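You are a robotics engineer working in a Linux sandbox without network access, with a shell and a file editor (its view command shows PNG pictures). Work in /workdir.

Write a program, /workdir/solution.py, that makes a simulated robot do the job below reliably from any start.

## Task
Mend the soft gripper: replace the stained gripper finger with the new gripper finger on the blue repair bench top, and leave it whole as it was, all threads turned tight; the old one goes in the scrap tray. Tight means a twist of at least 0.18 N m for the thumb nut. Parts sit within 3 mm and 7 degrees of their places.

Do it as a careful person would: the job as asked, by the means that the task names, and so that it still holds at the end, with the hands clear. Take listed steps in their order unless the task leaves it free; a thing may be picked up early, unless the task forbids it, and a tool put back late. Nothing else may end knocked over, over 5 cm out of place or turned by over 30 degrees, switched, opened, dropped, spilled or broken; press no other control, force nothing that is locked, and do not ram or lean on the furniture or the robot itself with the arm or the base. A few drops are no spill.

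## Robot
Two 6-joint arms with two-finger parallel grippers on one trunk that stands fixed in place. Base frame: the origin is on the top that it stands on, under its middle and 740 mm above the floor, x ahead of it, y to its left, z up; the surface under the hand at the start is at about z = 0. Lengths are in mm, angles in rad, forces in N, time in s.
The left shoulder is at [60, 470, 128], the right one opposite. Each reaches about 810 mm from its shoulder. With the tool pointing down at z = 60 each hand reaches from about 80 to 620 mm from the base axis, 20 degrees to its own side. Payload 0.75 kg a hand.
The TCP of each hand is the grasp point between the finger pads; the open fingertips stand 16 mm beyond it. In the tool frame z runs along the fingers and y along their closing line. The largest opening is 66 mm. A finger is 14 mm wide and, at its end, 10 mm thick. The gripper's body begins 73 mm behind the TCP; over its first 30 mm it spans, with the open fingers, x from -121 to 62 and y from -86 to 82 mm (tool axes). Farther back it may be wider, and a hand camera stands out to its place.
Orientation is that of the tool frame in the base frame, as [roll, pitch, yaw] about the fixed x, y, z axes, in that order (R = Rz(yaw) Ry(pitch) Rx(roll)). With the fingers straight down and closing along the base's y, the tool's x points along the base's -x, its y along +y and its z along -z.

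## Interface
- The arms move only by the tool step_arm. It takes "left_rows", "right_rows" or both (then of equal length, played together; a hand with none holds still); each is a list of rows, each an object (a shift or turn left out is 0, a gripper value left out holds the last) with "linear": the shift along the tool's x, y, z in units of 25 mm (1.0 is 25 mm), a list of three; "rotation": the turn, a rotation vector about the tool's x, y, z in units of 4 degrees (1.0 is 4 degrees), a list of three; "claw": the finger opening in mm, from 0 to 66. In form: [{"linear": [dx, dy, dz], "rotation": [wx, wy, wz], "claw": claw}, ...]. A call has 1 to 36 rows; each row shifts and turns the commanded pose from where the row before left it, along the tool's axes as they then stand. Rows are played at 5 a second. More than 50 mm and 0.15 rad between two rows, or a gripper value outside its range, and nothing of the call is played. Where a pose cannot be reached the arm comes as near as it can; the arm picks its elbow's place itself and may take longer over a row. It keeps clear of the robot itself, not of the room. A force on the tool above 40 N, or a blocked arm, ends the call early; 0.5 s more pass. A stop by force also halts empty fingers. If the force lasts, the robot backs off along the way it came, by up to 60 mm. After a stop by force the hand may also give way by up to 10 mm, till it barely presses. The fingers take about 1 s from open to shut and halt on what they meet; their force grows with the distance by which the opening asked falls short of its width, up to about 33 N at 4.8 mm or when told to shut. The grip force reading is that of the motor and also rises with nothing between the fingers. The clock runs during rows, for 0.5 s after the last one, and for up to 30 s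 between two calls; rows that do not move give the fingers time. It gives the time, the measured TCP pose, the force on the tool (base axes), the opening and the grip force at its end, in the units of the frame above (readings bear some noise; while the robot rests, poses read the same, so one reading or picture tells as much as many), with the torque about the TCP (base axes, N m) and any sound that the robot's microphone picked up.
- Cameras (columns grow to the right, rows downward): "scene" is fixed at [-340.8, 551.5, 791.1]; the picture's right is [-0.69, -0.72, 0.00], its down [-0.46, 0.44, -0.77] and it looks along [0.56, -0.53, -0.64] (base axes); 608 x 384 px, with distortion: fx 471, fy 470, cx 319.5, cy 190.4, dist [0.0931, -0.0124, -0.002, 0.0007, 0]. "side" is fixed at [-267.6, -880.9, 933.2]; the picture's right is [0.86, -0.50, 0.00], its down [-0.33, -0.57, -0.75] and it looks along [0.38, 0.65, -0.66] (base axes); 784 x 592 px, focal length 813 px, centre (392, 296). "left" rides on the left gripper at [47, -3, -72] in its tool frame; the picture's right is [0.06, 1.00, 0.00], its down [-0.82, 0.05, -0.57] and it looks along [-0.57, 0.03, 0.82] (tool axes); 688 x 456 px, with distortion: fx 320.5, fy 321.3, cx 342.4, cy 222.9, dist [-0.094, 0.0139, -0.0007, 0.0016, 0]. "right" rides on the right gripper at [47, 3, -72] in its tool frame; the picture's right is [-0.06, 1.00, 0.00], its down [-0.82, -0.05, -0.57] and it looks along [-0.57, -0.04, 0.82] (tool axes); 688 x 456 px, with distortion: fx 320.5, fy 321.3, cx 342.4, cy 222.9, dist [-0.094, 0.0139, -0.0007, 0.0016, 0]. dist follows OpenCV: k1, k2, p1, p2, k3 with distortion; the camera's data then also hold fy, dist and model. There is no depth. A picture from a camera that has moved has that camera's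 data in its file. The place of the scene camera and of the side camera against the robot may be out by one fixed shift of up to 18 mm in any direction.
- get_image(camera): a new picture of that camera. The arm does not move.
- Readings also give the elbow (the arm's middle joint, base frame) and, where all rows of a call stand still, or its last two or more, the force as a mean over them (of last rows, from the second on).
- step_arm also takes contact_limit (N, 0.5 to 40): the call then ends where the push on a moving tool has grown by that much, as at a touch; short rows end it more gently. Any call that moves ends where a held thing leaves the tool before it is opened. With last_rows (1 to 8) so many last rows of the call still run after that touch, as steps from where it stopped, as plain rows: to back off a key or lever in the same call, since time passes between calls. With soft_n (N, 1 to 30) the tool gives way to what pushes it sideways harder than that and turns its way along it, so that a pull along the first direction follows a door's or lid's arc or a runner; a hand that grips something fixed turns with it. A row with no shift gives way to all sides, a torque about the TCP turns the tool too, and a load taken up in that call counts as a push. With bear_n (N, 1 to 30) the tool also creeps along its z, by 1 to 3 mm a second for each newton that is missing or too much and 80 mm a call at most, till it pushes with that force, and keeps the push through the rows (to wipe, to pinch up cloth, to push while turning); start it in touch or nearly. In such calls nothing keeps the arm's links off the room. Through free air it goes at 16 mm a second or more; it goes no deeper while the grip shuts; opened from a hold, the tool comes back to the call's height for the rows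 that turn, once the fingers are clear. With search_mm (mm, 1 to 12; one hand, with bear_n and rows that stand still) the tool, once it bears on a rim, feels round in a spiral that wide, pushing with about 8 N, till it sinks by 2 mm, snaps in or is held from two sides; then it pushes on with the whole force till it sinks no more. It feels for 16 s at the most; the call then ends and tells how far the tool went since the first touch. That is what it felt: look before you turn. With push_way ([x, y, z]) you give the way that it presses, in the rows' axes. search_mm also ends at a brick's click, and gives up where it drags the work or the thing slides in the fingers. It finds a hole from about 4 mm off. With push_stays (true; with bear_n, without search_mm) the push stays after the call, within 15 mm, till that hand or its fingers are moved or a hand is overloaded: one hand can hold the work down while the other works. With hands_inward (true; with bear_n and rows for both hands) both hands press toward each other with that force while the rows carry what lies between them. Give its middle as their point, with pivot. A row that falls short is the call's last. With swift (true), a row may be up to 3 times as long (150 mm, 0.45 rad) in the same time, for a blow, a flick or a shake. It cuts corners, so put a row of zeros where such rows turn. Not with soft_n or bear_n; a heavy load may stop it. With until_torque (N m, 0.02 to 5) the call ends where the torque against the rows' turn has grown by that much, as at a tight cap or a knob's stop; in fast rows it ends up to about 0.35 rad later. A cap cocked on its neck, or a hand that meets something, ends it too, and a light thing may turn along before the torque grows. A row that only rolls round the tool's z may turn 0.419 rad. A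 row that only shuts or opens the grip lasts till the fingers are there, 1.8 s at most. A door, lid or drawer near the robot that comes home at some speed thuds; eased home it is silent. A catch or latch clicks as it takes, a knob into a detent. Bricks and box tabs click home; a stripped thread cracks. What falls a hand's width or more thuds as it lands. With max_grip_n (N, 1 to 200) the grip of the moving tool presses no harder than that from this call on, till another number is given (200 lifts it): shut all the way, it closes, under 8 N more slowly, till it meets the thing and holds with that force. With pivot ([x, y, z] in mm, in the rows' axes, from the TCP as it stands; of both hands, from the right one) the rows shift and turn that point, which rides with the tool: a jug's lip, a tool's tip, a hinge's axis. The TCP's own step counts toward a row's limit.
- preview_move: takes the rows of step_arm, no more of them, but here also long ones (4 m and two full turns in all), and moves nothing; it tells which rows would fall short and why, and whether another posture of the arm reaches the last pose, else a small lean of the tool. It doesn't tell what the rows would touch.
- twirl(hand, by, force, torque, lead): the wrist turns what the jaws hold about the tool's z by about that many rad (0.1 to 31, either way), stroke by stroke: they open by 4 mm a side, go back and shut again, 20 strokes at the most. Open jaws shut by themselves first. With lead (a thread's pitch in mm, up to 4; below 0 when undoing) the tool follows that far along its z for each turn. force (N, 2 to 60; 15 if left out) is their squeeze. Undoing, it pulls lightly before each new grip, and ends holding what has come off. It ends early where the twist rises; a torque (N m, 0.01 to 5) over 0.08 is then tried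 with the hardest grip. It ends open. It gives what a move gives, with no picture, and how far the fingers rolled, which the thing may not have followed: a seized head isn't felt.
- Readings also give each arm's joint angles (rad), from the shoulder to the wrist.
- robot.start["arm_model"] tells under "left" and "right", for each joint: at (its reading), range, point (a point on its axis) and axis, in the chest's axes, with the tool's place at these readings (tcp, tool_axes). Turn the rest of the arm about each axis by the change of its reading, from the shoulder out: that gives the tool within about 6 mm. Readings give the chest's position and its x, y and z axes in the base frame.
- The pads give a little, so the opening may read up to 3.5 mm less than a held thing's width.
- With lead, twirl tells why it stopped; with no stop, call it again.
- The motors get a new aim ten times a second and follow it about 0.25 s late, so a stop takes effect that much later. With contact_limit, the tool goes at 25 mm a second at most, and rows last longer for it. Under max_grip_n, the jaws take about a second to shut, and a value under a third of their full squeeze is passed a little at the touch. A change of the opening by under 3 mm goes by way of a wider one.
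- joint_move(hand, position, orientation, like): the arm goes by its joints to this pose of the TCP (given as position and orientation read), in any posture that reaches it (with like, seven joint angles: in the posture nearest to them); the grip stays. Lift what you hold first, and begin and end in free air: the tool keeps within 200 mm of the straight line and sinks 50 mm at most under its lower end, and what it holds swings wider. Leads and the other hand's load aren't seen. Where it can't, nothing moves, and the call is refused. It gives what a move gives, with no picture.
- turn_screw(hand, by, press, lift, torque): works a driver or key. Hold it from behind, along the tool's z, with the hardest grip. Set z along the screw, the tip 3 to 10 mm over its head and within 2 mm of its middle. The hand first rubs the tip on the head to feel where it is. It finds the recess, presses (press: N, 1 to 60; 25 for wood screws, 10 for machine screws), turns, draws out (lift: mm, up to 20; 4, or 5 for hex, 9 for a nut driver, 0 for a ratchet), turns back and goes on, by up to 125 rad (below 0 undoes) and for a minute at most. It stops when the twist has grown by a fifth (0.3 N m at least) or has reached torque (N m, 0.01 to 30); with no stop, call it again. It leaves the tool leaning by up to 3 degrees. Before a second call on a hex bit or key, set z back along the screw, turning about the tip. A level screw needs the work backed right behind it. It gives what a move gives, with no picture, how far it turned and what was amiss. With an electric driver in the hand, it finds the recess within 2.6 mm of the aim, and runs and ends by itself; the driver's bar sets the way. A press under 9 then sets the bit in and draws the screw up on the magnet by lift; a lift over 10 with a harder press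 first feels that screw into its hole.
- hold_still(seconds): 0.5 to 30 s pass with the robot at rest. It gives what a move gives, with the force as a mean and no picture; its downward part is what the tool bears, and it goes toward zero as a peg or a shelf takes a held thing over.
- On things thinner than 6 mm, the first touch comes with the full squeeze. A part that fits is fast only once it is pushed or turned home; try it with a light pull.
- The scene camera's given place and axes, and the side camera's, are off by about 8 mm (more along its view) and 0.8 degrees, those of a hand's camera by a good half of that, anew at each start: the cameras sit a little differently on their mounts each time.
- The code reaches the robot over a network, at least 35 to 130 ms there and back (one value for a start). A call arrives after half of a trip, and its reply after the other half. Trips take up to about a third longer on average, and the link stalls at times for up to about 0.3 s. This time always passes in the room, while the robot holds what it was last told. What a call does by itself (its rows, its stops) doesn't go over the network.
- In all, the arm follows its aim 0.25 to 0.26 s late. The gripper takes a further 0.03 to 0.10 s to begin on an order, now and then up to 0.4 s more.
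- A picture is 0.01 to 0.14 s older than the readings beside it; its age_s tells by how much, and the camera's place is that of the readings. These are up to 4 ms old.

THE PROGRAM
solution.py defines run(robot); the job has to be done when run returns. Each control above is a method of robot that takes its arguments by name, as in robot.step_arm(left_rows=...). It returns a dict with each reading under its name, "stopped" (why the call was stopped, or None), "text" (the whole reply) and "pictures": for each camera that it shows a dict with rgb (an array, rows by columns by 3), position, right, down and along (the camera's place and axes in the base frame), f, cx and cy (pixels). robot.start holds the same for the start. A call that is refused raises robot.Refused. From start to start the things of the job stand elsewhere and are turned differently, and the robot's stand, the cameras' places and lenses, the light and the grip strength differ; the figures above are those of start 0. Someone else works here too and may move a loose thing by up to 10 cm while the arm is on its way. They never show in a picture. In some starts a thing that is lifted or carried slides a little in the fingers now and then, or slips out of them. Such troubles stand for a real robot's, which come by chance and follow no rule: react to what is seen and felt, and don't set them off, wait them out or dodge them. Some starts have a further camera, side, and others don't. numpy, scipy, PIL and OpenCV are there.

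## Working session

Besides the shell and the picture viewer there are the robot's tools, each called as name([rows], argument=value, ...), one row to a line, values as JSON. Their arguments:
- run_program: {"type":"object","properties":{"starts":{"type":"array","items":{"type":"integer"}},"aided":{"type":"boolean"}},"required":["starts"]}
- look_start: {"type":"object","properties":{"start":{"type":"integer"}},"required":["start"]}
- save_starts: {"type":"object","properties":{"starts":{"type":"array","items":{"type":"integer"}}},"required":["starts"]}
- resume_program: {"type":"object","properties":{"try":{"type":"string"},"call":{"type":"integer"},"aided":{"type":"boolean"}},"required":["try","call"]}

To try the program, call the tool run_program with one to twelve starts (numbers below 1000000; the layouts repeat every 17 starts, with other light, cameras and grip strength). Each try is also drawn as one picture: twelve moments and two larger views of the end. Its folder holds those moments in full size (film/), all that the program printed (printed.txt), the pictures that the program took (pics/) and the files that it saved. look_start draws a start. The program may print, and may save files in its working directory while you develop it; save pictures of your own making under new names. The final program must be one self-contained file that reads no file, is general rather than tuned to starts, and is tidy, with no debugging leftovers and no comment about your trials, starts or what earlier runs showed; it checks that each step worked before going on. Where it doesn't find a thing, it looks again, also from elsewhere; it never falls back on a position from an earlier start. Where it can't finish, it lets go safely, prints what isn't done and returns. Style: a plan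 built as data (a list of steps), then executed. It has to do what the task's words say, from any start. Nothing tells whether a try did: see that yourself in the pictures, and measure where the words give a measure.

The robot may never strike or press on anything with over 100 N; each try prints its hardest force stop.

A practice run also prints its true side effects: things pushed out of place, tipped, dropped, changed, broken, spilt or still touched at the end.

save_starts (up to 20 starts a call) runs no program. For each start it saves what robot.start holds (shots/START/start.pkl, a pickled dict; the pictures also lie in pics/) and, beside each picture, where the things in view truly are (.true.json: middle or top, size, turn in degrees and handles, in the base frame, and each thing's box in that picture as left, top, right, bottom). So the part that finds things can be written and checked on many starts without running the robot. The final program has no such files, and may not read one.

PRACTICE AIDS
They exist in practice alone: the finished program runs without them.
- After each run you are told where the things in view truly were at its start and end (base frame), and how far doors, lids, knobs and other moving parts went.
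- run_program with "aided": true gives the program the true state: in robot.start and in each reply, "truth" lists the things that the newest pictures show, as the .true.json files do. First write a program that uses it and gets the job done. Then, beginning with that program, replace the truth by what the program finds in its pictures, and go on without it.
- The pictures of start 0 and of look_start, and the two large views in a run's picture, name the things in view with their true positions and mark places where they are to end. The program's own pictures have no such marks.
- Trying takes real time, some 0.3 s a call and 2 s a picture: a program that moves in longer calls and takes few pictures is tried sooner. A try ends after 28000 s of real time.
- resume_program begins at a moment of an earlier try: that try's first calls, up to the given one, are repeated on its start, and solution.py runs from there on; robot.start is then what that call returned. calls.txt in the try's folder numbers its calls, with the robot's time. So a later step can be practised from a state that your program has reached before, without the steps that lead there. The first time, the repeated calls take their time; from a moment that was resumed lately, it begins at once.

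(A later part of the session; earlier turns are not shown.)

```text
start 3: the program ran to its end; ended at 140 s after 70 calls; force stops 0; side effects: none; picture: runs/011_start3/film.png
truly, at the start (base frame, mm): gripper finger middle [138.0, 37.0, 40.0], turned 90.0 degrees; gripper finger middle [46.0, 310.0, 10.0], turned 121.0 degrees; clamp collar middle [182.0, 38.0, 57.0], turned -90.0 degrees; clamp collar middle [182.0, -38.0, 57.0], turned -90.0 degrees; thumb nut middle [182.0, 38.0, 72.0], turned -90.0 degrees; thumb nut middle [182.0, -38.0, 72.0], turned -90.0 degrees; stained gripper finger middle [138.0, -37.0, 40.0], turned -90.0 degrees; grip scrap top [120.0, -280.0, 4.0], turned -90.0 degrees; leaflet middle [423.0, 210.0, 133.0], turned -89.0 degrees; scrap tray middle [120.0, -280.0, 15.0], turned -90.0 degrees
truly, at the end (base frame, mm): gripper finger middle [138.0, 37.0, 40.0], turned 90.0 degrees; gripper finger middle [46.0, 310.0, 10.0], turned 121.0 degrees; clamp collar middle [182.0, 38.0, 57.0], turned -90.0 degrees; clamp collar middle [182.0, -38.0, 57.0], turned -90.0 degrees; thumb nut middle [182.0, 38.0, 72.0], turned -90.0 degrees; thumb nut middle [171.0, -114.0, 11.0], turned 55.0 degrees; stained gripper finger middle [138.0, -37.0, 40.0], turned -90.0 degrees; grip scrap top [120.0, -280.0, 4.0], turned -90.0 degrees; scrap tray middle [120.0, -280.0, 15.0], turned -90.0 degrees; leaflet middle [423.0, 210.0, 133.0], turned -89.0 degrees
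 roll -320 {} [184.7 -52.8  93. ] twist 160 F[0.1 0.7 0. ] Tz0.00 w24.1/33
    50 104s bear -4 3 {} [184.6 -53.3  94.7] F[ 0.4 -0.6 -2.6] Tz-0.01 w24.1/33
    51 105s jaws 38 [184.4 -53.9  95.2] F[-0.1 -0.7 -1.3] Tz-0.03 w38.3/0
    52 109s roll 320 {} [184.5 -54.4  96. ] twist -160 F[-0.2 -0.6 -0.5] Tz0.02 w38.3/0
    53 110s shift r [184.9 -53.3  90. ] gap [ 0.3 -0.4 -1.6] [-0.2  0.  -0.1] F[ 2.   5.6 -0.4] Tz0.02 w38.3/0
    54 112s jaws 0 [184.6 -52.9  91.8] F[-0.1  2.   0.6] Tz0.02 w24.8/33
    55 115s roll -320 {} [184.8 -53.3  92.8] twist 160 F[ 1.5  1.7 -0.2] Tz0.01 w24.8/33
    56 116s bear -4 3 {} [184.2 -55.3  95.5] F[ 0.   1.3 -3. ] Tz0.03 w24.8/33
    57 118s jaws 38 [184.7 -54.7  99.1] F[ 0.8 -0.1 -2.6] Tz0.00 w37.9/0
    58 122s roll 320 {} [184.5 -53.8 100. ] twist -160 F[ 0.8  1.8 -1.1] Tz0.01 w37.9/0
    59 123s shift r [184.9 -53.3  90. ] gap [-0.4 -2.8 -7.5] [-1.2  0.3 -0.1] F[1.  1.4 0.3] Tz0.02 w37.9/0
    60 124s shift r [184.9 -53.3  90. ] gap [ 0.3  0.7 -0.3] [-0.   0.  -0.1] F[-0.9 -0.7  0.2] Tz0.02 w37.9/0
    61 125s jaws 0 [184.8 -54.3  89.9] F[-0.2 -1.1  0.4] Tz-0.02 w0.0/26
  the jaws missed the thumb nut
    62 127s jaws 46 [183.8 -54.8  89. ] F[-0.5 -1.2  1.1] Tz-0.01 w45.8/0
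    63 129s shift r [183.8 -54.8 130. ] gap [-0.1  1.5  3.4] [ 0.5 -0.2  0.1] F[-0.1  0.1 -1.8] Tz0.03 w45.8/0
    64 130s jaws 46 [184.  -56.2 127. ] F[ 0.8  0.3 -2.1] Tz0.01 w45.8/0
    65 130s sight 0.70/307 [ 1.7 -0.7  4.1] [-1.5 -7.5 -2. ]
    65 130s locate thumb nut 0.62/65 NONE [184.9 -53.3  74. ]  true [([171.0, -114.0, 11.0], 145.0, 46)]
  the thumb nut is not seen on the stud
    66 132s jaws 57.8 [183.7 -56.4 127.8] F[ 0.4  1.2 -2.1] Tz0.01 w57.8/0
    67 133s jaws 46 [183.6 -56.  128.8] F[ 0.7  1.4 -0.1] Tz0.02 w45.4/0
    68 133s sight 0.71/306 [ 1.7 -1.   4.1] [-2.  -7.7 -1.9]
    68 133s locate thumb nut 0.63/65 NONE [184.9 -53.3  74. ]  true [([171.0, -114.0, 11.0], 145.0, 46)]
  the thumb nut is not seen on the stud
    69 136s jaws 57.4 [183.  -56.2 129.4] F[1.4 2.9 0. ] Tz-0.01 w57.7/0
    70 140s shift r [ 250. -290.  220.] gap [-1.9  0.4  0.1] [-1.5 -0.1 -0.3] F[2.8 2.2 1.1] Tz0.02 w57.7/0
Not done: unscrew the thumb nut; set the thumb nut aside; set the collar aside; put the stained finger in the scrap tray; move the right hand out of the way; find where the left hand truly is; fit the new finger; move the left hand clear; put the collar back; start the thumb nut on its thread; turn the thumb nut tight; move the right hand clear

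start 4: the program ran to its end; ended at 147 s after 77 calls; force stops 0; side effects: none; picture: runs/011_start4/film.png
truly, at the start (base frame, mm): gripper finger middle [139.0, 37.0, 40.0], turned 90.0 degrees; gripper finger middle [101.0, 242.0, 10.0], turned 129.0 degrees; clamp collar middle [182.0, 38.0, 57.0], turned -90.0 degrees; clamp collar middle [182.0, -38.0, 57.0], turned -90.0 degrees; thumb nut middle [182.0, 38.0, 72.0], turned -90.0 degrees; thumb nut middle [182.0, -38.0, 72.0], turned -90.0 degrees; stained gripper finger middle [138.0, -37.0, 40.0], turned -90.0 degrees; grip scrap top [120.0, -280.0, 4.0], turned -90.0 degrees; leaflet middle [410.0, 310.0, 133.0], turned -86.0 degrees; scrap tray middle [120.0, -280.0, 15.0], turned -90.0 degrees
truly, at the end (base frame, mm): gripper finger middle [139.0, 37.0, 40.0], turned 90.0 degrees; gripper finger middle [101.0, 242.0, 10.0], turned 129.0 degrees; clamp collar middle [182.0, 38.0, 57.0], turned -90.0 degrees; clamp collar middle [182.0, -38.0, 57.0], turned -90.0 degrees; thumb nut middle [182.0, 38.0, 72.0], turned -90.0 degrees; thumb nut middle [190.0, -139.0, 8.0], turned -107.0 degrees; stained gripper finger middle [138.0, -37.0, 40.0], turned -90.0 degrees; grip scrap top [120.0, -280.0, 4.0], turned -90.0 degrees; leaflet middle [410.0, 310.0, 133.0], turned -86.0 degrees; scrap tray middle [120.0, -280.0, 15.0], turned -90.0 degrees
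8  93.5] F[ 0.   0.1 -2.9] Tz-0.01 w24.3/31
    57 112s jaws 38 [179.3 -50.4  96. ] F[ 0.1  0.8 -2.3] Tz-0.01 w38.7/0
    58 116s roll 320 {} [179.  -49.8  97.1] twist -160 F[ 0.5  1.4 -0.5] Tz0.02 w38.7/0
    59 117s shift r [180.3 -49.2  90. ] gap [ 0.7 -2.1 -5.4] [-0.6  0.2 -0.2] F[0.8 2.6 0.6] Tz0.01 w38.7/0
    60 118s shift r [180.3 -49.2  90. ] gap [-0.9 -0.7 -4. ] [-0.5 -0.1  0.2] F[ 0.  -0.1  1.5] Tz0.00 w38.7/0
    61 119s shift r [180.3 -49.2  90. ] gap [-0.3 -0.2  2.3] [ 0.3  0.1 -0.1] F[0.3 0.  1.4] Tz-0.01 w38.7/0
    62 120s jaws 0 [180.4 -49.5  87.3] F[-0.2  1.3  5. ] Tz-0.02 w25.0/31
    63 124s roll -320 {} [181.1 -47.6  87.3] twist 160 F[0.1 3.  0.3] Tz-0.02 w25.0/30
    64 125s bear -4 3 {} [179.6 -52.2  88.1] F[-1.5 -2.6 -0.4] Tz0.00 w25.0/31
    65 126s jaws 38 [178.9 -51.   89. ] F[-0.9 -2.  -0.6] Tz-0.02 w37.7/0
    66 130s roll 320 {} [179.1 -51.   89.5] twist -160 F[-0.8 -1.4  0. ] Tz0.01 w37.7/0
    67 131s shift r [180.3 -49.2  90. ] gap [-0.1 -1.6  0.9] [ 0.3  0.1 -0.1] F[ 0.8  4.2 -0.3] Tz-0.01 w37.7/0
    68 132s jaws 0 [180.3 -47.5  89.3] F[ 1.   3.2 -0.1] Tz0.02 w0.0/24
  the jaws missed the thumb nut
    69 134s jaws 46 [181.  -47.6  88.5] F[ 1.1  3.4 -0.5] Tz-0.03 w46.3/0
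    70 136s shift r [181.  -47.6 130. ] gap [0.  0.8 0.6] [ 0.   0.  -0.1] F[ 0.   0.2 -2.4] Tz-0.01 w46.3/0
    71 137s jaws 46 [181.  -48.3 129.9] F[-0.3  1.3 -2.4] Tz-0.02 w46.3/0
    72 137s sight 0.70/311 [ 0.9 -1.9  5.3] [-4.1 -4.9 -2.8]
    72 137s locate thumb nut 0.61/65 NONE [180.3 -49.2  74. ]  true [([190.0, -139.0, 8.0], -17.0, 180)]
  the thumb nut is not seen on the stud
    73 139s jaws 58.3 [180.6 -47.8 131.1] F[ 0.9  2.4 -2.7] Tz0.00 w58.3/0
    74 140s jaws 46 [180.6 -47.9 131.5] F[-0.3  0.4 -1.4] Tz-0.01 w46.3/0
    75 140s sight 0.71/311 [ 0.9 -1.8  5.4] [-4.4 -5.  -2.9]
    75 140s locate thumb nut 0.62/65 NONE [180.3 -49.2  74. ]  true [([190.0, -139.0, 8.0], -17.0, 180)]
  the thumb nut is not seen on the stud
    76 143s jaws 58.3 [180.5 -47.6 131.8] F[-0.5  0.6 -1. ] Tz0.00 w58.1/0
    77 147s shift r [ 250. -290.  220.] gap [-1.6 -1.2 -4. ] [-1.7 -0.1  0.3] F[1.8 2.8 0.1] Tz0.03 w58.1/0
Not done: unscrew the thumb nut; set the thumb nut aside; set the collar aside; put the stained finger in the scrap tray; move the right hand out of the way; find where the left hand truly is; fit the new finger; move the left hand clear; put the collar back; start the thumb nut on its thread; turn the thumb nut tight; move the right hand clear

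start 7: the program ran to its end; ended at 531 s after 269 calls; force stops 0; side effects: none; picture: runs/011_start7/film.png
truly, at the start (base frame, mm): gripper finger middle [139.0, 87.0, 40.0], turned 90.0 degrees; gripper finger middle [139.0, 271.0, 10.0], turned 30.0 degrees; clamp collar middle [182.0, 88.0, 57.0], turned -90.0 degrees; clamp collar middle [182.0, 12.0, 57.0], turned -90.0 degrees; thumb nut middle [182.0, 88.0, 72.0], turned -90.0 degrees; thumb nut middle [182.0, 12.0, 72.0], turned -90.0 degrees; stained gripper finger middle [139.0, 13.0, 40.0], turned -90.0 degrees; grip scrap top [120.0, -230.0, 4.0], turned -90.0 degrees; leaflet middle [501.0, 390.0, 133.0], turned -89.0 degrees; scrap tray middle [120.0, -230.0, 15.0], turned -90.0 degrees
truly, at the end (base frame, mm): gripper finger middle [139.0, 87.0, 40.0], turned 90.0 degrees; gripper finger middle [138.0, 14.0, 40.0], turned -91.0 degrees; clamp collar middle [182.0, 88.0, 57.0], turned -90.0 degrees; clamp collar middle [182.0, 12.0, 57.0], turned -83.0 degrees; thumb nut middle [182.0, 88.0, 72.0], turned -90.0 degrees; thumb nut middle [182.0, 12.0, 72.0], turned -88.0 degrees; stained gripper finger middle [137.0, -228.0, 14.0], turned -91.0 degrees; grip scrap top [120.0, -230.0, 4.0], turned -90.0 degrees; scrap tray middle [120.0, -230.0, 15.0], turned -90.0 degrees; leaflet middle [501.0, 390.0, 133.0], turned -89.0 degrees
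 1.7] Tz0.04 w25.3/10
    248 482s roll 320 {'until_torque': 0.1} [190.1  -6.7  82.7] twist -160 F[-2.  -5.3 -0.3] Tz0.06 w25.3/10
    249 483s jaws 38 [190.6  -6.7  82.8] F[-0.4 -4.3 -1.4] Tz0.00 w37.9/0
    250 487s roll -320 {} [191.2  -6.9  81.8] twist 160 F[-0.7 -0.1  0.1] Tz0.01 w37.9/0
    251 488s shift r [189.8  -7.2  85.1] gap [-1.2  1.1  4.7] [ 0.6 -0.1  0.3] F[ 1.1  6.1 -0.5] Tz0.02 w37.9/0
    252 489s shift r [189.8  -7.2  85.1] gap [-0.6  0.4  0.6] [0.  0.  0.1] F[-0.3  2.  -1.7] Tz0.03 w37.9/0
    253 491s jaws 0 [190.5  -7.8  85.3] F[ 1.3  1.6 -1.9] Tz0.00 w25.3/10
    254 495s roll 320 {'until_torque': 0.1} [190.2  -7.8  85.2] twist -159 F[ 1.   1.2 -0.1] Tz0.05 w25.3/10
    255 496s jaws 38 [189.7  -7.1  85.4] F[ 1.1  3.5 -0.9] Tz-0.01 w38.5/0
    256 500s roll -320 {} [189.6  -5.8  87.3] twist 160 F[ 1.3  4.3 -0.1] Tz0.00 w38.5/0
    257 501s shift r [189.8  -7.2  84.3] gap [ 0.2  0.1 -1.5] [-0.4  0.2 -0. ] F[0.8 3.2 0.6] Tz0.01 w38.5/0
    258 503s jaws 0 [190.4  -7.6  86.1] F[-0.3  0.8  1.3] Tz0.01 w25.0/10
      STOP 259 stopped in row 15 (right hand): the torque grew by the amount asked; the commanded pose is now the measured one
    259 507s roll 320 {'until_torque': 0.1} [189.7  -7.3  85.4] twist -110 F[-0.6 -3.  -0.7] Tz-0.02 w25.0/10
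    260 508s jaws 38 [189.6  -7.2  85.5] F[-1.1 -3.7 -0.3] Tz0.01 w37.9/0
    261 511s roll -270 {} [190.   -6.7  85.4] twist 160 F[1.  2.4 0.9] Tz0.02 w37.9/0
    262 512s jaws 0 [190.7  -7.2  85.2] F[ 0.1 -0.4  0. ] Tz0.00 w24.4/34
      STOP 263 stopped in row 5 (right hand): the torque grew by the amount asked; the commanded pose is now the measured one
    263 515s roll 100 {'until_torque': 0.252} [190.8  -7.3  85.2] twist 150 F[-0.7 -2.7  0.2] Tz-0.11 w24.4/33
    264 516s jaws 46 [190.6  -7.5  85.4] F[ 0.  -1.7 -0.3] Tz-0.02 w46.5/0
    265 518s shift r [190.6  -7.5 130. ] gap [ 0.1 -0.5  6.1] [ 0.8 -0.4 -0.8] F[ 0.7  1.1 -1.9] Tz0.01 w46.5/0
    266 518s sight 0.70/390 [ 3.3 -0.1 -2.4] [  0.  -11.7   0.5]
    266 518s locate thumb nut 0.67/65 [189.9  -7.5  71.9] -0.2 tilt [-0.2 -0.2]  true [([182.0, 12.0, 72.0], 2.0, 0)]
== step 16 call 266 t=518 move the right hand clear
    268 530s shift r [ 250. -290.  220.] gap [-4.8 -0.1 -9.8] [-2.   0.2 -0.4] F[1.2 1.4 0.2] Tz0.03 w46.5/0
    269 531s shift r [ 250. -290.  220.] gap [-0.3 -0.9 -0.5] [ 0.  -0.2  0.3] F[-0.4  0.4  1.5] Tz-0.02 w46.5/0
Done: the new finger is fitted, its thumb nut is tight, and the stained finger lies in the scrap tray.

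start 9: the program ran to its end; ended at 122 s after 62 calls; force stops 0; side effects: none; picture: runs/011_start9/film.png
truly, at the start (base frame, mm): gripper finger middle [139.0, 87.0, 40.0], turned 90.0 degrees; gripper finger middle [217.0, 272.0, 10.0], turned -162.0 degrees; clamp collar middle [182.0, 88.0, 57.0], turned -90.0 degrees; clamp collar middle [182.0, 12.0, 57.0], turned -90.0 degrees; thumb nut middle [182.0, 88.0, 72.0], turned -90.0 degrees; thumb nut middle [182.0, 12.0, 72.0], turned -90.0 degrees; stained gripper finger middle [139.0, 13.0, 40.0], turned -90.0 degrees; grip scrap top [120.0, -230.0, 4.0], turned -90.0 degrees; leaflet middle [436.0, 321.0, 133.0], turned -93.0 degrees; scrap tray middle [120.0, -230.0, 15.0], turned -90.0 degrees
truly, at the end (base frame, mm): gripper finger middle [139.0, 87.0, 40.0], turned 90.0 degrees; gripper finger middle [217.0, 272.0, 10.0], turned -162.0 degrees; clamp collar middle [182.0, 88.0, 57.0], turned -90.0 degrees; clamp collar middle [182.0, 12.0, 57.0], turned -92.0 degrees; thumb nut middle [182.0, 88.0, 72.0], turned -90.0 degrees; thumb nut middle [183.0, -31.0, 16.0], turned -17.0 degrees; stained gripper finger middle [139.0, 15.0, 40.0], turned -92.0 degrees; grip scrap top [120.0, -230.0, 4.0], turned -90.0 degrees; scrap tray middle [120.0, -230.0, 15.0], turned -90.0 degrees; leaflet middle [436.0, 321.0, 133.0], turned -93.0 degrees
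19.9  92.8] F[ -0.6   0.5 -13. ] Tz0.00 w25.0/32
    42 86s jaws 38 [189.1  19.7  95.3] F[-0.4 -1.8 -1.9] Tz-0.02 w37.9/0
    43 90s roll 320 {} [189.6  20.6  96.6] twist -159 F[-0.4  0.3 -1.2] Tz-0.04 w37.9/0
    44 91s shift r [190.1  20.6  89.9] gap [-0.5 -1.5 -5.3] [-0.1  0.1 -0.1] F[1.4 7.2 0. ] Tz0.03 w37.9/0
    45 92s shift r [190.1  20.6  89.9] gap [-0.2  0.5  1.5] [-0.   0.1 -0.1] F[ 0.4  5.5 -0.4] Tz-0.04 w37.9/0
    46 94s jaws 0 [190.   20.2  88.4] F[0.8 5.6 0.1] Tz0.01 w24.9/33
    47 97s roll -320 {} [189.4  20.1  89.1] twist 160 F[ 0.   2.3 -0.6] Tz0.00 w24.8/33
    48 98s bear -4 3 {} [189.2  17.8  91.4] F[ 0.5  1.3 -3.9] Tz0.01 w24.8/33
    49 100s jaws 38 [189.6  18.3  94.7] F[-1.1 -1.3 -2.4] Tz-0.03 w37.5/0
    50 104s roll 320 {} [189.9  19.1  95.5] twist -159 F[ 1.5  2.6 -0.5] Tz0.01 w37.5/0
    51 104s shift r [190.1  20.6  90. ] gap [-0.5 -0.4 -5.4] [-0.2 -0.  -0.7] F[0.2 1.2 0.3] Tz0.03 w37.5/0
    52 106s shift r [190.1  20.6  90. ] gap [-0.7 -1.  -1.8] [-0.6  0.   0.3] F[0.7 1.4 0.7] Tz-0.02 w37.5/0
    53 107s jaws 0 [191.2  21.1  91.5] F[-0.1 -1.6  0.4] Tz0.01 w0.0/26
  the jaws missed the thumb nut
    54 108s jaws 46 [190.9  21.   91.1] F[-0.5 -2.3 -0.2] Tz0.03 w45.8/0
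    55 111s shift r [190.9  21.  130. ] gap [-0.2  1.7  8. ] [ 1.1 -0.1  0.1] F[-0.6 -1.  -2.5] Tz0.01 w45.8/0
    56 112s jaws 46 [191.1  19.4 122.5] F[-0.5  0.3 -2.4] Tz0.00 w45.8/0
    57 112s sight 0.60/308 0.62/309 [-0.4  1.3  3. ] [10.1  1.3  1.6]
    57 112s locate thumb nut 0.53/65 NONE [190.1  20.6  74. ]  true [([183.0, -31.0, 16.0], 73.0, 180)]
  the thumb nut is not seen on the stud
    58 115s jaws 57.8 [189.7  19.  124.7] F[-0.3  0.5 -2.1] Tz-0.03 w57.8/0
    59 116s jaws 46 [189.9  18.8 126.9] F[-0.1 -1.  -3. ] Tz0.01 w45.5/0
    60 116s sight 0.64/308 [-0.4  0.9  3.1] [9.2 1.4 2. ]
    60 116s locate thumb nut 0.56/65 NONE [190.1  20.6  74. ]  true [([183.0, -31.0, 16.0], 73.0, 180)]
  the thumb nut is not seen on the stud
    61 118s jaws 57.5 [188.7  19.5 128.1] F[ 0.5  2.1 -1.2] Tz-0.01 w58.0/0
    62 122s shift r [ 250. -290.  220.] gap [-2.2  0.5 -2.3] [-1.6 -0.1  0.3] F[2.  2.1 1.3] Tz-0.01 w58.0/0
Not done: unscrew the thumb nut; set the thumb nut aside; set the collar aside; put the stained finger in the scrap tray; move the right hand out of the way; find where the left hand truly is; fit the new finger; move the left hand clear; put the collar back; start the thumb nut on its thread; turn the thumb nut tight; move the right hand clear

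start 10: the program ran to its end; ended at 125 s after 63 calls; force stops 0; side effects: none; picture: runs/011_start10/film.png
truly, at the start (base frame, mm): gripper finger middle [139.0, 37.0, 40.0], turned 90.0 degrees; gripper finger middle [95.0, 153.0, 10.0], turned -58.0 degrees; clamp collar middle [182.0, 38.0, 57.0], turned -90.0 degrees; clamp collar middle [182.0, -38.0, 57.0], turned -90.0 degrees; thumb nut middle [182.0, 38.0, 72.0], turned -90.0 degrees; thumb nut middle [182.0, -38.0, 72.0], turned -90.0 degrees; stained gripper finger middle [138.0, -37.0, 40.0], turned -90.0 degrees; grip scrap top [120.0, -280.0, 4.0], turned -90.0 degrees; leaflet middle [457.0, 223.0, 133.0], turned -87.0 degrees; scrap tray middle [120.0, -280.0, 15.0], turned -90.0 degrees
truly, at the end (base frame, mm): gripper finger middle [139.0, 37.0, 40.0], turned 90.0 degrees; gripper finger middle [95.0, 153.0, 10.0], turned -58.0 degrees; clamp collar middle [182.0, 38.0, 57.0], turned -90.0 degrees; clamp collar middle [182.0, -38.0, 57.0], turned -91.0 degrees; thumb nut middle [182.0, 38.0, 72.0], turned -90.0 degrees; thumb nut middle [89.0, -31.0, 13.0], turned 67.0 degrees; stained gripper finger middle [139.0, -37.0, 40.0], turned -90.0 degrees; grip scrap top [120.0, -280.0, 4.0], turned -90.0 degrees; scrap tray middle [120.0, -280.0, 15.0], turned -90.0 degrees; leaflet middle [457.0, 223.0, 133.0], turned -87.0 degrees
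s roll -320 {} [169.5 -56.9  88.6] twist 160 F[ 0.   2.6 -8.3] Tz-0.06 w24.8/33
    43 90s bear -4 3 {} [169.5 -56.9  88.6] F[ 2.   3.1 -6.3] Tz-0.01 w24.7/33
    44 91s jaws 38 [168.5 -58.1  89.6] F[-1.2 -0.8 -2.3] Tz-0.01 w37.9/0
    45 94s roll 320 {} [168.8 -57.8  90.4] twist -160 F[-0.1  1.1 -0.9] Tz0.01 w37.9/0
    46 96s jaws 0 [168.9 -57.7  90.5] F[ 0.9  3.1 -0.2] Tz0.06 w24.3/33
    47 99s roll -320 {} [169.1 -57.7  91.3] twist 159 F[ 0.7  3.  -2.2] Tz0.00 w24.3/33
    48 101s bear -4 3 {} [168.6 -58.8  93.4] F[ 0.8  1.8 -3. ] Tz0.00 w24.3/33
    49 102s jaws 38 [168.2 -59.   94.7] F[ 0.1  0.6 -2. ] Tz-0.03 w38.2/0
    50 106s roll 320 {} [168.7 -57.4  98. ] twist -160 F[ 1.3  3.3 -0.3] Tz0.00 w38.2/0
    51 107s shift r [168.6 -57.5  90. ] gap [ 0.1 -2.  -7.4] [-0.5 -0.1 -0.2] F[1.4 3.1 1.3] Tz0.01 w38.2/0
    52 108s shift r [168.6 -57.5  90. ] gap [-0.9 -0.3 -3.7] [-0.3  0.3 -0.3] F[-0.1  0.8  2. ] Tz0.01 w38.2/0
    53 109s shift r [168.6 -57.5  90. ] gap [0.4 0.3 1.8] [-0.  -0.2 -0.1] F[-0.3  0.7  1.5] Tz0.01 w38.2/0
    54 110s jaws 0 [168.9 -57.9  87.6] F[ 0.8 -1.1  4.7] Tz-0.02 w5.1/33
  the jaws missed the thumb nut
    55 112s jaws 46 [168.8 -58.   87.4] F[0.2 0.4 0.7] Tz-0.02 w46.0/0
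    56 114s shift r [168.8 -58.  130. ] gap [-0.6  0.7  5.5] [ 0.8 -0.1  0.5] F[ 0.1  0.1 -2.4] Tz-0.01 w46.0/0
    57 114s jaws 46 [169.6 -58.4 125.3] F[ 0.8  0.5 -2.3] Tz-0.04 w46.0/0
    58 114s sight 0.72/309 [ 1.6 -4.8  3.6] [-17.6  -8.6  -0.6]
    58 114s locate thumb nut 0.73/64 NONE [168.6 -57.5  74. ]  true [([89.0, -31.0, 13.0], 157.0, 90)]
  the thumb nut is not seen on the stud
    59 117s jaws 58.0 [168.7 -58.4 127.4] F[1.  3.3 0.2] Tz0.00 w58.0/0
    60 118s jaws 46 [169.1 -58.5 127.7] F[ 0.5  0.1 -1.9] Tz-0.01 w46.0/0
    61 118s sight 0.72/309 [ 1.6 -4.7  3.6] [-17.5  -8.6  -0.6]
    61 118s locate thumb nut 0.68/64 NONE [168.6 -57.5  74. ]  true [([89.0, -31.0, 13.0], 157.0, 90)]
  the thumb nut is not seen on the stud
    62 120s jaws 58.0 [168.9 -58.2 128.4] F[ 0.6  0.3 -0.7] Tz0.01 w58.0/0
    63 125s shift r [ 250. -290.  220.] gap [-2.5  0.5 -1.1] [-1.6 -0.1 -0.2] F[2.6 2.  0.8] Tz-0.02 w58.0/0
Not done: unscrew the thumb nut; set the thumb nut aside; set the collar aside; put the stained finger in the scrap tray; move the right hand out of the way; find where the left hand truly is; fit the new finger; move the left hand clear; put the collar back; start the thumb nut on its thread; turn the thumb nut tight; move the right hand clear

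start 12: the program ran to its end; ended at 192 s after 100 calls; force stops 0; side effects: none; picture: runs/011_start12/film.png
truly, at the start (base frame, mm): gripper finger middle [139.0, 37.0, 40.0], turned 90.0 degrees; gripper finger middle [86.0, 289.0, 10.0], turned -26.0 degrees; clamp collar middle [182.0, 38.0, 57.0], turned -90.0 degrees; clamp collar middle [182.0, -38.0, 57.0], turned -90.0 degrees; thumb nut middle [182.0, 38.0, 72.0], turned -90.0 degrees; thumb nut middle [182.0, -38.0, 72.0], turned -90.0 degrees; stained gripper finger middle [138.0, -37.0, 40.0], turned -90.0 degrees; grip scrap top [120.0, -280.0, 4.0], turned -90.0 degrees; leaflet middle [469.0, 223.0, 133.0], turned -99.0 degrees; scrap tray middle [120.0, -280.0, 15.0], turned -90.0 degrees
truly, at the end (base frame, mm): gripper finger middle [139.0, 37.0, 40.0], turned 90.0 degrees; gripper finger middle [86.0, 289.0, 10.0], turned -26.0 degrees; clamp collar middle [182.0, 38.0, 57.0], turned -90.0 degrees; clamp collar middle [182.0, -37.0, 57.0], turned -90.0 degrees; thumb nut middle [182.0, 38.0, 72.0], turned -90.0 degrees; thumb nut middle [155.0, -150.0, 8.0], turned 112.0 degrees; stained gripper finger middle [139.0, -37.0, 40.0], turned -90.0 degrees; grip scrap top [120.0, -280.0, 4.0], turned -90.0 degrees; scrap tray middle [120.0, -280.0, 15.0], turned -90.0 degrees; leaflet middle [469.0, 223.0, 133.0], turned -99.0 degrees
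1  93.6] F[ 0.7  0.3 -2.3] Tz-0.01 w25.1/33
    80 157s jaws 38 [165.4 -36.9  94.6] F[ 0.8  2.3 -0.4] Tz-0.02 w37.6/0
    81 161s roll 320 {} [165.3 -35.8  96.6] twist -160 F[ 0.9  3.8 -0.2] Tz0.04 w37.6/0
    82 162s shift r [166.1 -34.7  90. ] gap [-0.4 -1.8 -5. ] [-0.5  0.3 -0.2] F[0.  2.1 0.8] Tz0.01 w37.6/0
    83 163s shift r [166.1 -34.7  90. ] gap [ 0.3 -0.2 -2.3] [-0.2  0.2  0.1] F[0.3 1.4 2.1] Tz-0.02 w37.6/0
    84 164s jaws 0 [165.  -34.6  91.1] F[0.3 0.7 2.1] Tz-0.01 w24.4/33
    85 168s roll -320 {} [165.2 -35.   91.1] twist 160 F[-0.1  0.   2. ] Tz0.00 w24.4/32
    86 169s bear -4 3 {} [164.5 -37.1  91.9] F[-0.5 -1.7 -2.3] Tz0.00 w24.4/33
    87 171s jaws 38 [165.2 -36.9  92.6] F[-0.1 -1.8 -1. ] Tz-0.02 w38.1/0
    88 174s roll 320 {} [165.3 -35.5  94.5] twist -160 F[1.6 2.9 0.4] Tz0.02 w38.1/0
    89 175s shift r [166.1 -34.7  90. ] gap [-0.3 -0.3 -3.9] [-0.2  0.1 -0.2] F[-0.3 -0.9  0.7] Tz0.02 w38.1/0
    90 176s shift r [166.1 -34.7  90. ] gap [-1.1  0.   1.9] [0.1 0.2 0.2] F[-0.1 -0.2  1.4] Tz0.01 w38.1/0
    91 178s jaws 0 [166.7 -34.9  87.6] F[ 1.3 -0.4  6.4] Tz0.05 w5.3/33
  the jaws missed the thumb nut
    92 179s jaws 46 [166.6 -35.1  87.3] F[-0.2  0.7  1.6] Tz-0.01 w45.6/0
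    93 181s shift r [166.6 -35.1 130. ] gap [ 0.4 -0.1  3.7] [ 0.4 -0.2  0. ] F[ 0.8  1.9 -0.7] Tz0.01 w45.6/0
    94 182s jaws 46 [166.2 -34.9 126.6] F[ 1.1  2.4 -1.9] Tz0.01 w45.6/0
    95 182s sight 0.71/311 [-0.8 -3.  -0.3] [-12.6   2.7  -1.5]
    95 182s locate thumb nut 0.64/65 NONE [166.1 -34.7  74. ]  true [([155.0, -150.0, 8.0], 202.0, 180)]
  the thumb nut is not seen on the stud
    96 184s jaws 57.6 [165.7 -35.9 127.4] F[-0.5  1.2 -2. ] Tz-0.01 w57.9/0
    97 186s jaws 46 [165.7 -35.8 127.8] F[-0.6  0.9 -1.5] Tz0.00 w46.0/0
    98 186s sight 0.71/312 [-0.8 -3.1 -0.4] [-12.4   2.6  -1.3]
    98 186s locate thumb nut 0.61/65 NONE [166.1 -34.7  74. ]  true [([155.0, -150.0, 8.0], 202.0, 180)]
  the thumb nut is not seen on the stud
    99 188s jaws 58.0 [166.2 -35.7 128.5] F[ 0.7  1.2 -2.2] Tz0.01 w57.9/0
    100 192s shift r [ 250. -290.  220.] gap [-1.   0.2 -3.9] [-1.5  0.2  0.2] F[1.7 1.3 1.4] Tz0.00 w57.9/0
Not done: unscrew the thumb nut; set the thumb nut aside; set the collar aside; put the stained finger in the scrap tray; move the right hand out of the way; find where the left hand truly is; fit the new finger; move the left hand clear; put the collar back; start the thumb nut on its thread; turn the thumb nut tight; move the right hand clear

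start 13: the program ran to its end; ended at 139 s after 71 calls; force stops 0; side effects: grip nut1 on the floor; picture: runs/011_start13/film.png
truly, at the start (base frame, mm): gripper finger middle [139.0, 37.0, 40.0], turned 90.0 degrees; gripper finger middle [159.0, 137.0, 10.0], turned 114.0 degrees; clamp collar middle [182.0, 38.0, 57.0], turned -90.0 degrees; clamp collar middle [182.0, -38.0, 57.0], turned -90.0 degrees; thumb nut middle [182.0, 38.0, 72.0], turned -90.0 degrees; thumb nut middle [182.0, -38.0, 72.0], turned -90.0 degrees; stained gripper finger middle [138.0, -37.0, 40.0], turned -90.0 degrees; grip scrap top [120.0, -280.0, 4.0], turned -90.0 degrees; leaflet middle [389.0, 341.0, 133.0], turned -87.0 degrees; scrap tray middle [120.0, -280.0, 15.0], turned -90.0 degrees
truly, at the end (base frame, mm): gripper finger middle [139.0, 37.0, 40.0], turned 90.0 degrees; gripper finger middle [159.0, 137.0, 10.0], turned 114.0 degrees; clamp collar middle [182.0, 38.0, 57.0], turned -90.0 degrees; clamp collar middle [182.0, -37.0, 57.0], turned -89.0 degrees; thumb nut middle [182.0, 38.0, 72.0], turned -90.0 degrees; thumb nut middle [-1069.0, 42.0, -727.0], turned -5.0 degrees; stained gripper finger middle [139.0, -37.0, 40.0], turned -90.0 degrees; grip scrap top [120.0, -280.0, 4.0], turned -90.0 degrees; leaflet middle [389.0, 341.0, 133.0], turned -87.0 degrees; scrap tray middle [120.0, -280.0, 15.0], turned -90.0 degrees
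.8 1.2 3.8] Tz-0.01 w24.4/33
    51 104s bear -4 3 {} [173.3 -26.1  90.5] F[-0.2 -0.7 -2.3] Tz0.00 w24.4/34
    52 105s jaws 38 [173.1 -28.3  91. ] F[ 0.1 -0.9 -1.6] Tz-0.02 w38.5/0
    53 108s roll 320 {} [172.5 -28.   91.8] twist -160 F[ 0.1 -0.6 -0.3] Tz0.03 w38.5/0
    54 109s shift r [173.3 -25.   90. ] gap [ 0.8  1.2 -1.4] [ 0.5 -0.1 -0. ] F[0.2 5.2 0.8] Tz0.03 w38.5/0
    55 111s jaws 0 [172.3 -26.   91.2] F[1.4 4.9 0.6] Tz0.01 w24.8/33
    56 114s roll -320 {} [172.3 -27.3  91.9] twist 160 F[ 0.3  1.2 -0.6] Tz0.01 w24.8/33
    57 116s bear -4 3 {} [171.6 -29.4  93.2] F[-0.5  1.7 -2.8] Tz-0.02 w24.8/33
      TEXT ['heard: thud']
    58 117s jaws 38 [171.6 -28.7  94.8] F[ 0.1  0.5 -1.7] Tz-0.03 w37.9/0
      TEXT ['heard: thud']
    59 121s roll 320 {} [171.2 -28.1  98.2] twist -160 F[ 0.8  0.8 -1.2] Tz0.01 w37.9/0
    60 122s shift r [173.3 -25.   90. ] gap [ 0.3 -2.2 -8.3] [-0.7  0.  -0.1] F[0.  0.3 0.8] Tz0.01 w37.9/0
    61 123s shift r [173.3 -25.   90. ] gap [-0.3 -0.2  0.5] [-0.4  0.2 -0.1] F[0.3 0.8 2.3] Tz-0.01 w37.9/0
    62 125s jaws 0 [174.1 -24.9  88.5] F[-0.2 -0.8  1.2] Tz-0.02 w0.1/26
  the jaws missed the thumb nut
    63 126s jaws 46 [174.  -25.1  88.2] F[0.6 1.4 1. ] Tz0.01 w46.4/0
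    64 128s shift r [174.  -25.1 130. ] gap [0.5 1.1 5. ] [ 0.7 -0.2 -0.2] F[ 0.   0.2 -1.6] Tz-0.02 w46.4/0
    65 129s jaws 46 [173.5 -26.1 125.5] F[ 0.1  0.2 -2.8] Tz0.02 w46.4/0
    66 129s sight 0.68/310 [-1.5 -0.6  1.9] [-2.4  6.6  0.9]
    66 129s locate thumb nut 0.62/65 NONE [173.3 -25.   74. ]  true [([-1069.0, 42.0, -727.0], 85.0, 90)]
  the thumb nut is not seen on the stud
    67 131s jaws 58.4 [172.9 -26.7 127. ] F[ 0.3  1.2 -1.7] Tz-0.01 w58.5/0
    68 132s jaws 46 [173.  -26.6 127.3] F[ 0.3  2.2 -0.5] Tz0.03 w46.2/0
    69 132s sight 0.68/311 [-1.5 -0.9  2. ] [-2.6  6.6  0.8]
    69 132s locate thumb nut 0.57/65 NONE [173.3 -25.   74. ]  true [([-1069.0, 42.0, -727.0], 85.0, 90)]
  the thumb nut is not seen on the stud
    70 135s jaws 58.2 [172.4 -26.3 128.4] F[-0.7 -0.3 -2.7] Tz0.02 w58.1/0
    71 139s shift r [ 250. -290.  220.] gap [-0.8  2.6 -1.3] [-1.6 -0.3  0.4] F[0.9 2.5 0.3] Tz0.01 w58.1/0
Not done: unscrew the thumb nut; set the thumb nut aside; set the collar aside; put the stained finger in the scrap tray; move the right hand out of the way; find where the left hand truly is; fit the new finger; move the left hand clear; put the collar back; start the thumb nut on its thread; turn the thumb nut tight; move the right hand clear

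start 15: the program ran to its end; ended at 139 s after 70 calls; force stops 0; side effects: none; picture: runs/011_start15/film.png
truly, at the start (base frame, mm): gripper finger middle [139.0, 87.0, 40.0], turned 90.0 degrees; gripper finger middle [309.0, 183.0, 10.0], turned 97.0 degrees; clamp collar middle [182.0, 88.0, 57.0], turned -90.0 degrees; clamp collar middle [182.0, 12.0, 57.0], turned -90.0 degrees; thumb nut middle [182.0, 88.0, 72.0], turned -90.0 degrees; thumb nut middle [182.0, 12.0, 72.0], turned -90.0 degrees; stained gripper finger middle [139.0, 13.0, 40.0], turned -90.0 degrees; grip scrap top [120.0, -230.0, 4.0], turned -90.0 degrees; leaflet middle [519.0, 359.0, 133.0], turned -91.0 degrees; scrap tray middle [120.0, -230.0, 15.0], turned -90.0 degrees
truly, at the end (base frame, mm): gripper finger middle [139.0, 87.0, 40.0], turned 90.0 degrees; gripper finger middle [309.0, 183.0, 10.0], turned 97.0 degrees; clamp collar middle [182.0, 88.0, 57.0], turned -90.0 degrees; clamp collar middle [182.0, 13.0, 57.0], turned -90.0 degrees; thumb nut middle [182.0, 88.0, 72.0], turned -90.0 degrees; thumb nut middle [83.0, 16.0, 8.0], turned -171.0 degrees; stained gripper finger middle [139.0, 14.0, 40.0], turned -91.0 degrees; grip scrap top [120.0, -230.0, 4.0], turned -90.0 degrees; scrap tray middle [120.0, -230.0, 15.0], turned -90.0 degrees; leaflet middle [519.0, 359.0, 133.0], turned -91.0 degrees
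69.  -10.2  94.3] F[-0.1  0.7 -1.4] Tz0.02 w24.5/33
    50 103s jaws 38 [169.1 -10.   95.6] F[ 0.4 -1.1 -2.4] Tz0.00 w38.7/0
    51 107s roll 320 {} [169.3  -8.9  97.4] twist -160 F[ 0.2  2.8 -1.7] Tz0.01 w38.7/0
    52 108s shift r [168.9  -8.5  90. ] gap [-0.7 -1.3 -7.2] [-0.6  0.2  0.2] F[1.4 2.3 0.5] Tz0.00 w38.7/0
    53 110s shift r [168.9  -8.5  90. ] gap [ 0.3 -0.9 -1.5] [-0.4 -0.  -0.3] F[-0.4  1.   1.9] Tz0.03 w38.7/0
    54 111s jaws 0 [169.   -8.4  90.6] F[0.  1.2 7.1] Tz0.02 w25.1/33
    55 115s roll -320 {} [168.1  -9.6  90.5] twist 160 F[-0.3 -1.3  2.8] Tz-0.03 w25.0/32
    56 116s bear -4 3 {} [167.7 -11.5  91.2] F[-1.9 -4.4 -1.9] Tz-0.01 w25.0/32
    57 117s jaws 38 [167.5 -10.8  93.8] F[-1.5 -5.4 -0.8] Tz-0.04 w37.8/0
    58 121s roll 320 {} [167.9  -9.2  95.1] twist -160 F[-0.6  1.5  0.7] Tz0.01 w37.8/0
    59 122s shift r [168.9  -8.5  90. ] gap [ 0.1 -2.  -3.4] [-0.3  0.  -0.2] F[1.1 0.4 2.3] Tz-0.01 w37.8/0
    60 123s shift r [168.9  -8.5  90. ] gap [ 0.6 -0.1 -0.3] [ 0.1 -0.  -0.2] F[0.5 2.9 1.5] Tz0.03 w37.8/0
    61 125s jaws 0 [168.5  -8.6  90. ] F[0.5 2.4 0.9] Tz-0.08 w0.1/25
  the jaws missed the thumb nut
    62 126s jaws 46 [168.6  -8.7  87.9] F[-0.8  0.7  0.6] Tz-0.01 w46.4/0
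    63 128s shift r [168.6  -8.7 130. ] gap [1.3 1.1 6.7] [ 1.1 -0.3 -0. ] F[ 1.9  3.6 -1.4] Tz-0.01 w46.4/0
    64 129s jaws 46 [167.5  -9.6 123.7] F[ 0.6  3.5 -0.6] Tz0.00 w46.4/0
    65 129s sight 0.69/308 [ 2.3 -4.8  3.1] [-16.9  -9.3   0.3]
    65 129s locate thumb nut 0.64/65 NONE [168.9  -8.5  74. ]  true [([83.0, 16.0, 8.0], -81.0, 180)]
  the thumb nut is not seen on the stud
    66 131s jaws 58.4 [166.8  -9.9 124.2] F[ 1.1  4.1 -0.3] Tz-0.02 w57.7/0
    67 133s jaws 46 [166.8  -9.8 124.6] F[ 1.3  2.  -1.2] Tz0.03 w46.1/0
    68 133s sight 0.72/308 [ 2.2 -4.4  3. ] [-16.1  -9.5   0.2]
    68 133s locate thumb nut 0.65/65 NONE [168.9  -8.5  74. ]  true [([83.0, 16.0, 8.0], -81.0, 180)]
  the thumb nut is not seen on the stud
    69 135s jaws 58.1 [167.6  -9.5 125.2] F[ 1.4  2.9 -0.9] Tz0.00 w58.3/0
    70 139s shift r [ 250. -290.  220.] gap [-3.6 -2.3 -4.6] [-1.7 -0.3 -0.1] F[1.9 2.4 0.7] Tz0.00 w58.3/0
Not done: unscrew the thumb nut; set the thumb nut aside; set the collar aside; put the stained finger in the scrap tray; move the right hand out of the way; find where the left hand truly is; fit the new finger; move the left hand clear; put the collar back; start the thumb nut on its thread; turn the thumb nut tight; move the right hand clear

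start 16: the program ran to its end; ended at 133 s after 65 calls; force stops 0; side effects: none; picture: runs/011_start16/film.png
truly, at the start (base frame, mm): gripper finger middle [139.0, 37.0, 40.0], turned 90.0 degrees; gripper finger middle [138.0, 168.0, 10.0], turned 113.0 degrees; clamp collar middle [182.0, 38.0, 57.0], turned -90.0 degrees; clamp collar middle [182.0, -38.0, 57.0], turned -90.0 degrees; thumb nut middle [182.0, 38.0, 72.0], turned -90.0 degrees; thumb nut middle [182.0, -38.0, 72.0], turned -90.0 degrees; stained gripper finger middle [138.0, -37.0, 40.0], turned -90.0 degrees; grip scrap top [120.0, -280.0, 4.0], turned -90.0 degrees; leaflet middle [475.0, 210.0, 133.0], turned -80.0 degrees; scrap tray middle [120.0, -280.0, 15.0], turned -90.0 degrees
truly, at the end (base frame, mm): gripper finger middle [139.0, 37.0, 40.0], turned 90.0 degrees; gripper finger middle [138.0, 168.0, 10.0], turned 113.0 degrees; clamp collar middle [182.0, 38.0, 57.0], turned -90.0 degrees; clamp collar middle [182.0, -38.0, 57.0], turned -90.0 degrees; thumb nut middle [182.0, 38.0, 72.0], turned -90.0 degrees; thumb nut middle [164.0, -71.0, 16.0], turned -23.0 degrees; stained gripper finger middle [138.0, -37.0, 40.0], turned -90.0 degrees; grip scrap top [120.0, -280.0, 4.0], turned -90.0 degrees; scrap tray middle [120.0, -280.0, 15.0], turned -90.0 degrees; leaflet middle [475.0, 210.0, 133.0], turned -80.0 degrees
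z-0.02 w37.9/0
    45 98s roll 319 {} [168.4 -24.   91.3] twist -160 F[0.  1.4 0. ] Tz0.06 w37.9/0
    46 99s shift r [169.1 -22.1  90. ] gap [ 0.4  0.4 -0.7] [ 0.6 -0.3 -0.3] F[1.8 4.8 0.5] Tz-0.04 w37.9/0
    47 100s jaws 0 [169.3 -23.4  90.9] F[ 2.6  5.4 -0.5] Tz0.03 w24.5/33
    48 104s roll -320 {} [168.1 -23.2  91.8] twist 160 F[ 1.5  3.2 -0.7] Tz-0.01 w24.4/33
    49 106s bear -4 3 {} [167.8 -25.5  94.7] F[ 0.2  0.7 -2.5] Tz-0.02 w24.4/33
    50 107s jaws 38 [168.1 -25.1  96.2] F[-0.1  1.1 -2. ] Tz-0.02 w38.3/0
    51 111s roll 320 {} [167.8 -23.9  98.3] twist -160 F[ 1.6  3.1 -0.4] Tz0.01 w38.3/0
    52 112s shift r [169.1 -22.1  90. ] gap [ 0.3 -1.4 -4.6] [-0.7  0.3 -0.2] F[0.7 2.  1.4] Tz0.03 w38.3/0
    53 113s shift r [169.1 -22.1  90. ] gap [ 0.2 -0.9 -3.3] [-0.4  0.2 -0.1] F[-0.1 -0.4  1.3] Tz-0.01 w38.3/0
    54 114s shift r [169.1 -22.1  90. ] gap [0.2 1.1 2.5] [ 0.5 -0.1  0. ] F[-0.8 -1.9  0.1] Tz0.03 w38.3/0
    55 116s shift r [169.1 -22.1  90. ] gap [-0.5 -0.4  0.2] [-0.  -0.4 -0.1] F[ 0.8  2.4 -1.4] Tz0.01 w38.3/0
    56 117s jaws 0 [170.  -21.3  90.3] F[ 0.3  0.3 -2.8] Tz0.00 w0.0/24
  the jaws missed the thumb nut
    57 119s jaws 46 [170.1 -21.2  90.8] F[ 1.1  0.1 -2.3] Tz0.04 w45.8/0
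    58 121s shift r [170.1 -21.2 130. ] gap [0.  1.7 0.5] [0.1 0.1 0.3] F[ 0.6 -0.2 -2.2] Tz-0.02 w45.8/0
    59 122s jaws 46 [170.1 -22.8 129.9] F[ 1.1  1.3 -2. ] Tz-0.03 w45.8/0
    60 122s sight 0.69/308 [-2.2 -0.8 -2.4] [-6.4  8.7 -1. ]
    60 122s locate thumb nut 0.59/64 NONE [169.1 -22.1  74. ]  true [([164.0, -71.0, 16.0], 67.0, 180)]
  the thumb nut is not seen on the stud
    61 125s jaws 57.8 [169.9 -23.1 131.8] F[ 0.3  2.3 -0.8] Tz-0.02 w57.7/0
    62 126s jaws 46 [169.9 -23.  132.6] F[-1.   0.  -1.9] Tz-0.02 w45.5/0
    63 126s sight 0.71/309 [-2.1 -1.1 -2.4] [-6.9  8.5 -1. ]
    63 126s locate thumb nut 0.62/64 NONE [169.1 -22.1  74. ]  true [([164.0, -71.0, 16.0], 67.0, 180)]
  the thumb nut is not seen on the stud
    64 128s jaws 57.5 [169.5 -23.1 133.3] F[ 0.2 -0.7 -1.7] Tz-0.02 w57.5/0
    65 133s shift r [ 250. -290.  220.] gap [-2.3  1.2  0.2] [-1.3  0.4 -0. ] F[2.9 1.2 0.7] Tz-0.06 w57.5/0
Not done: unscrew the thumb nut; set the thumb nut aside; set the collar aside; put the stained finger in the scrap tray; move the right hand out of the way; find where the left hand truly is; fit the new finger; move the left hand clear; put the collar back; start the thumb nut on its thread; turn the thumb nut tight; move the right hand clear
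```

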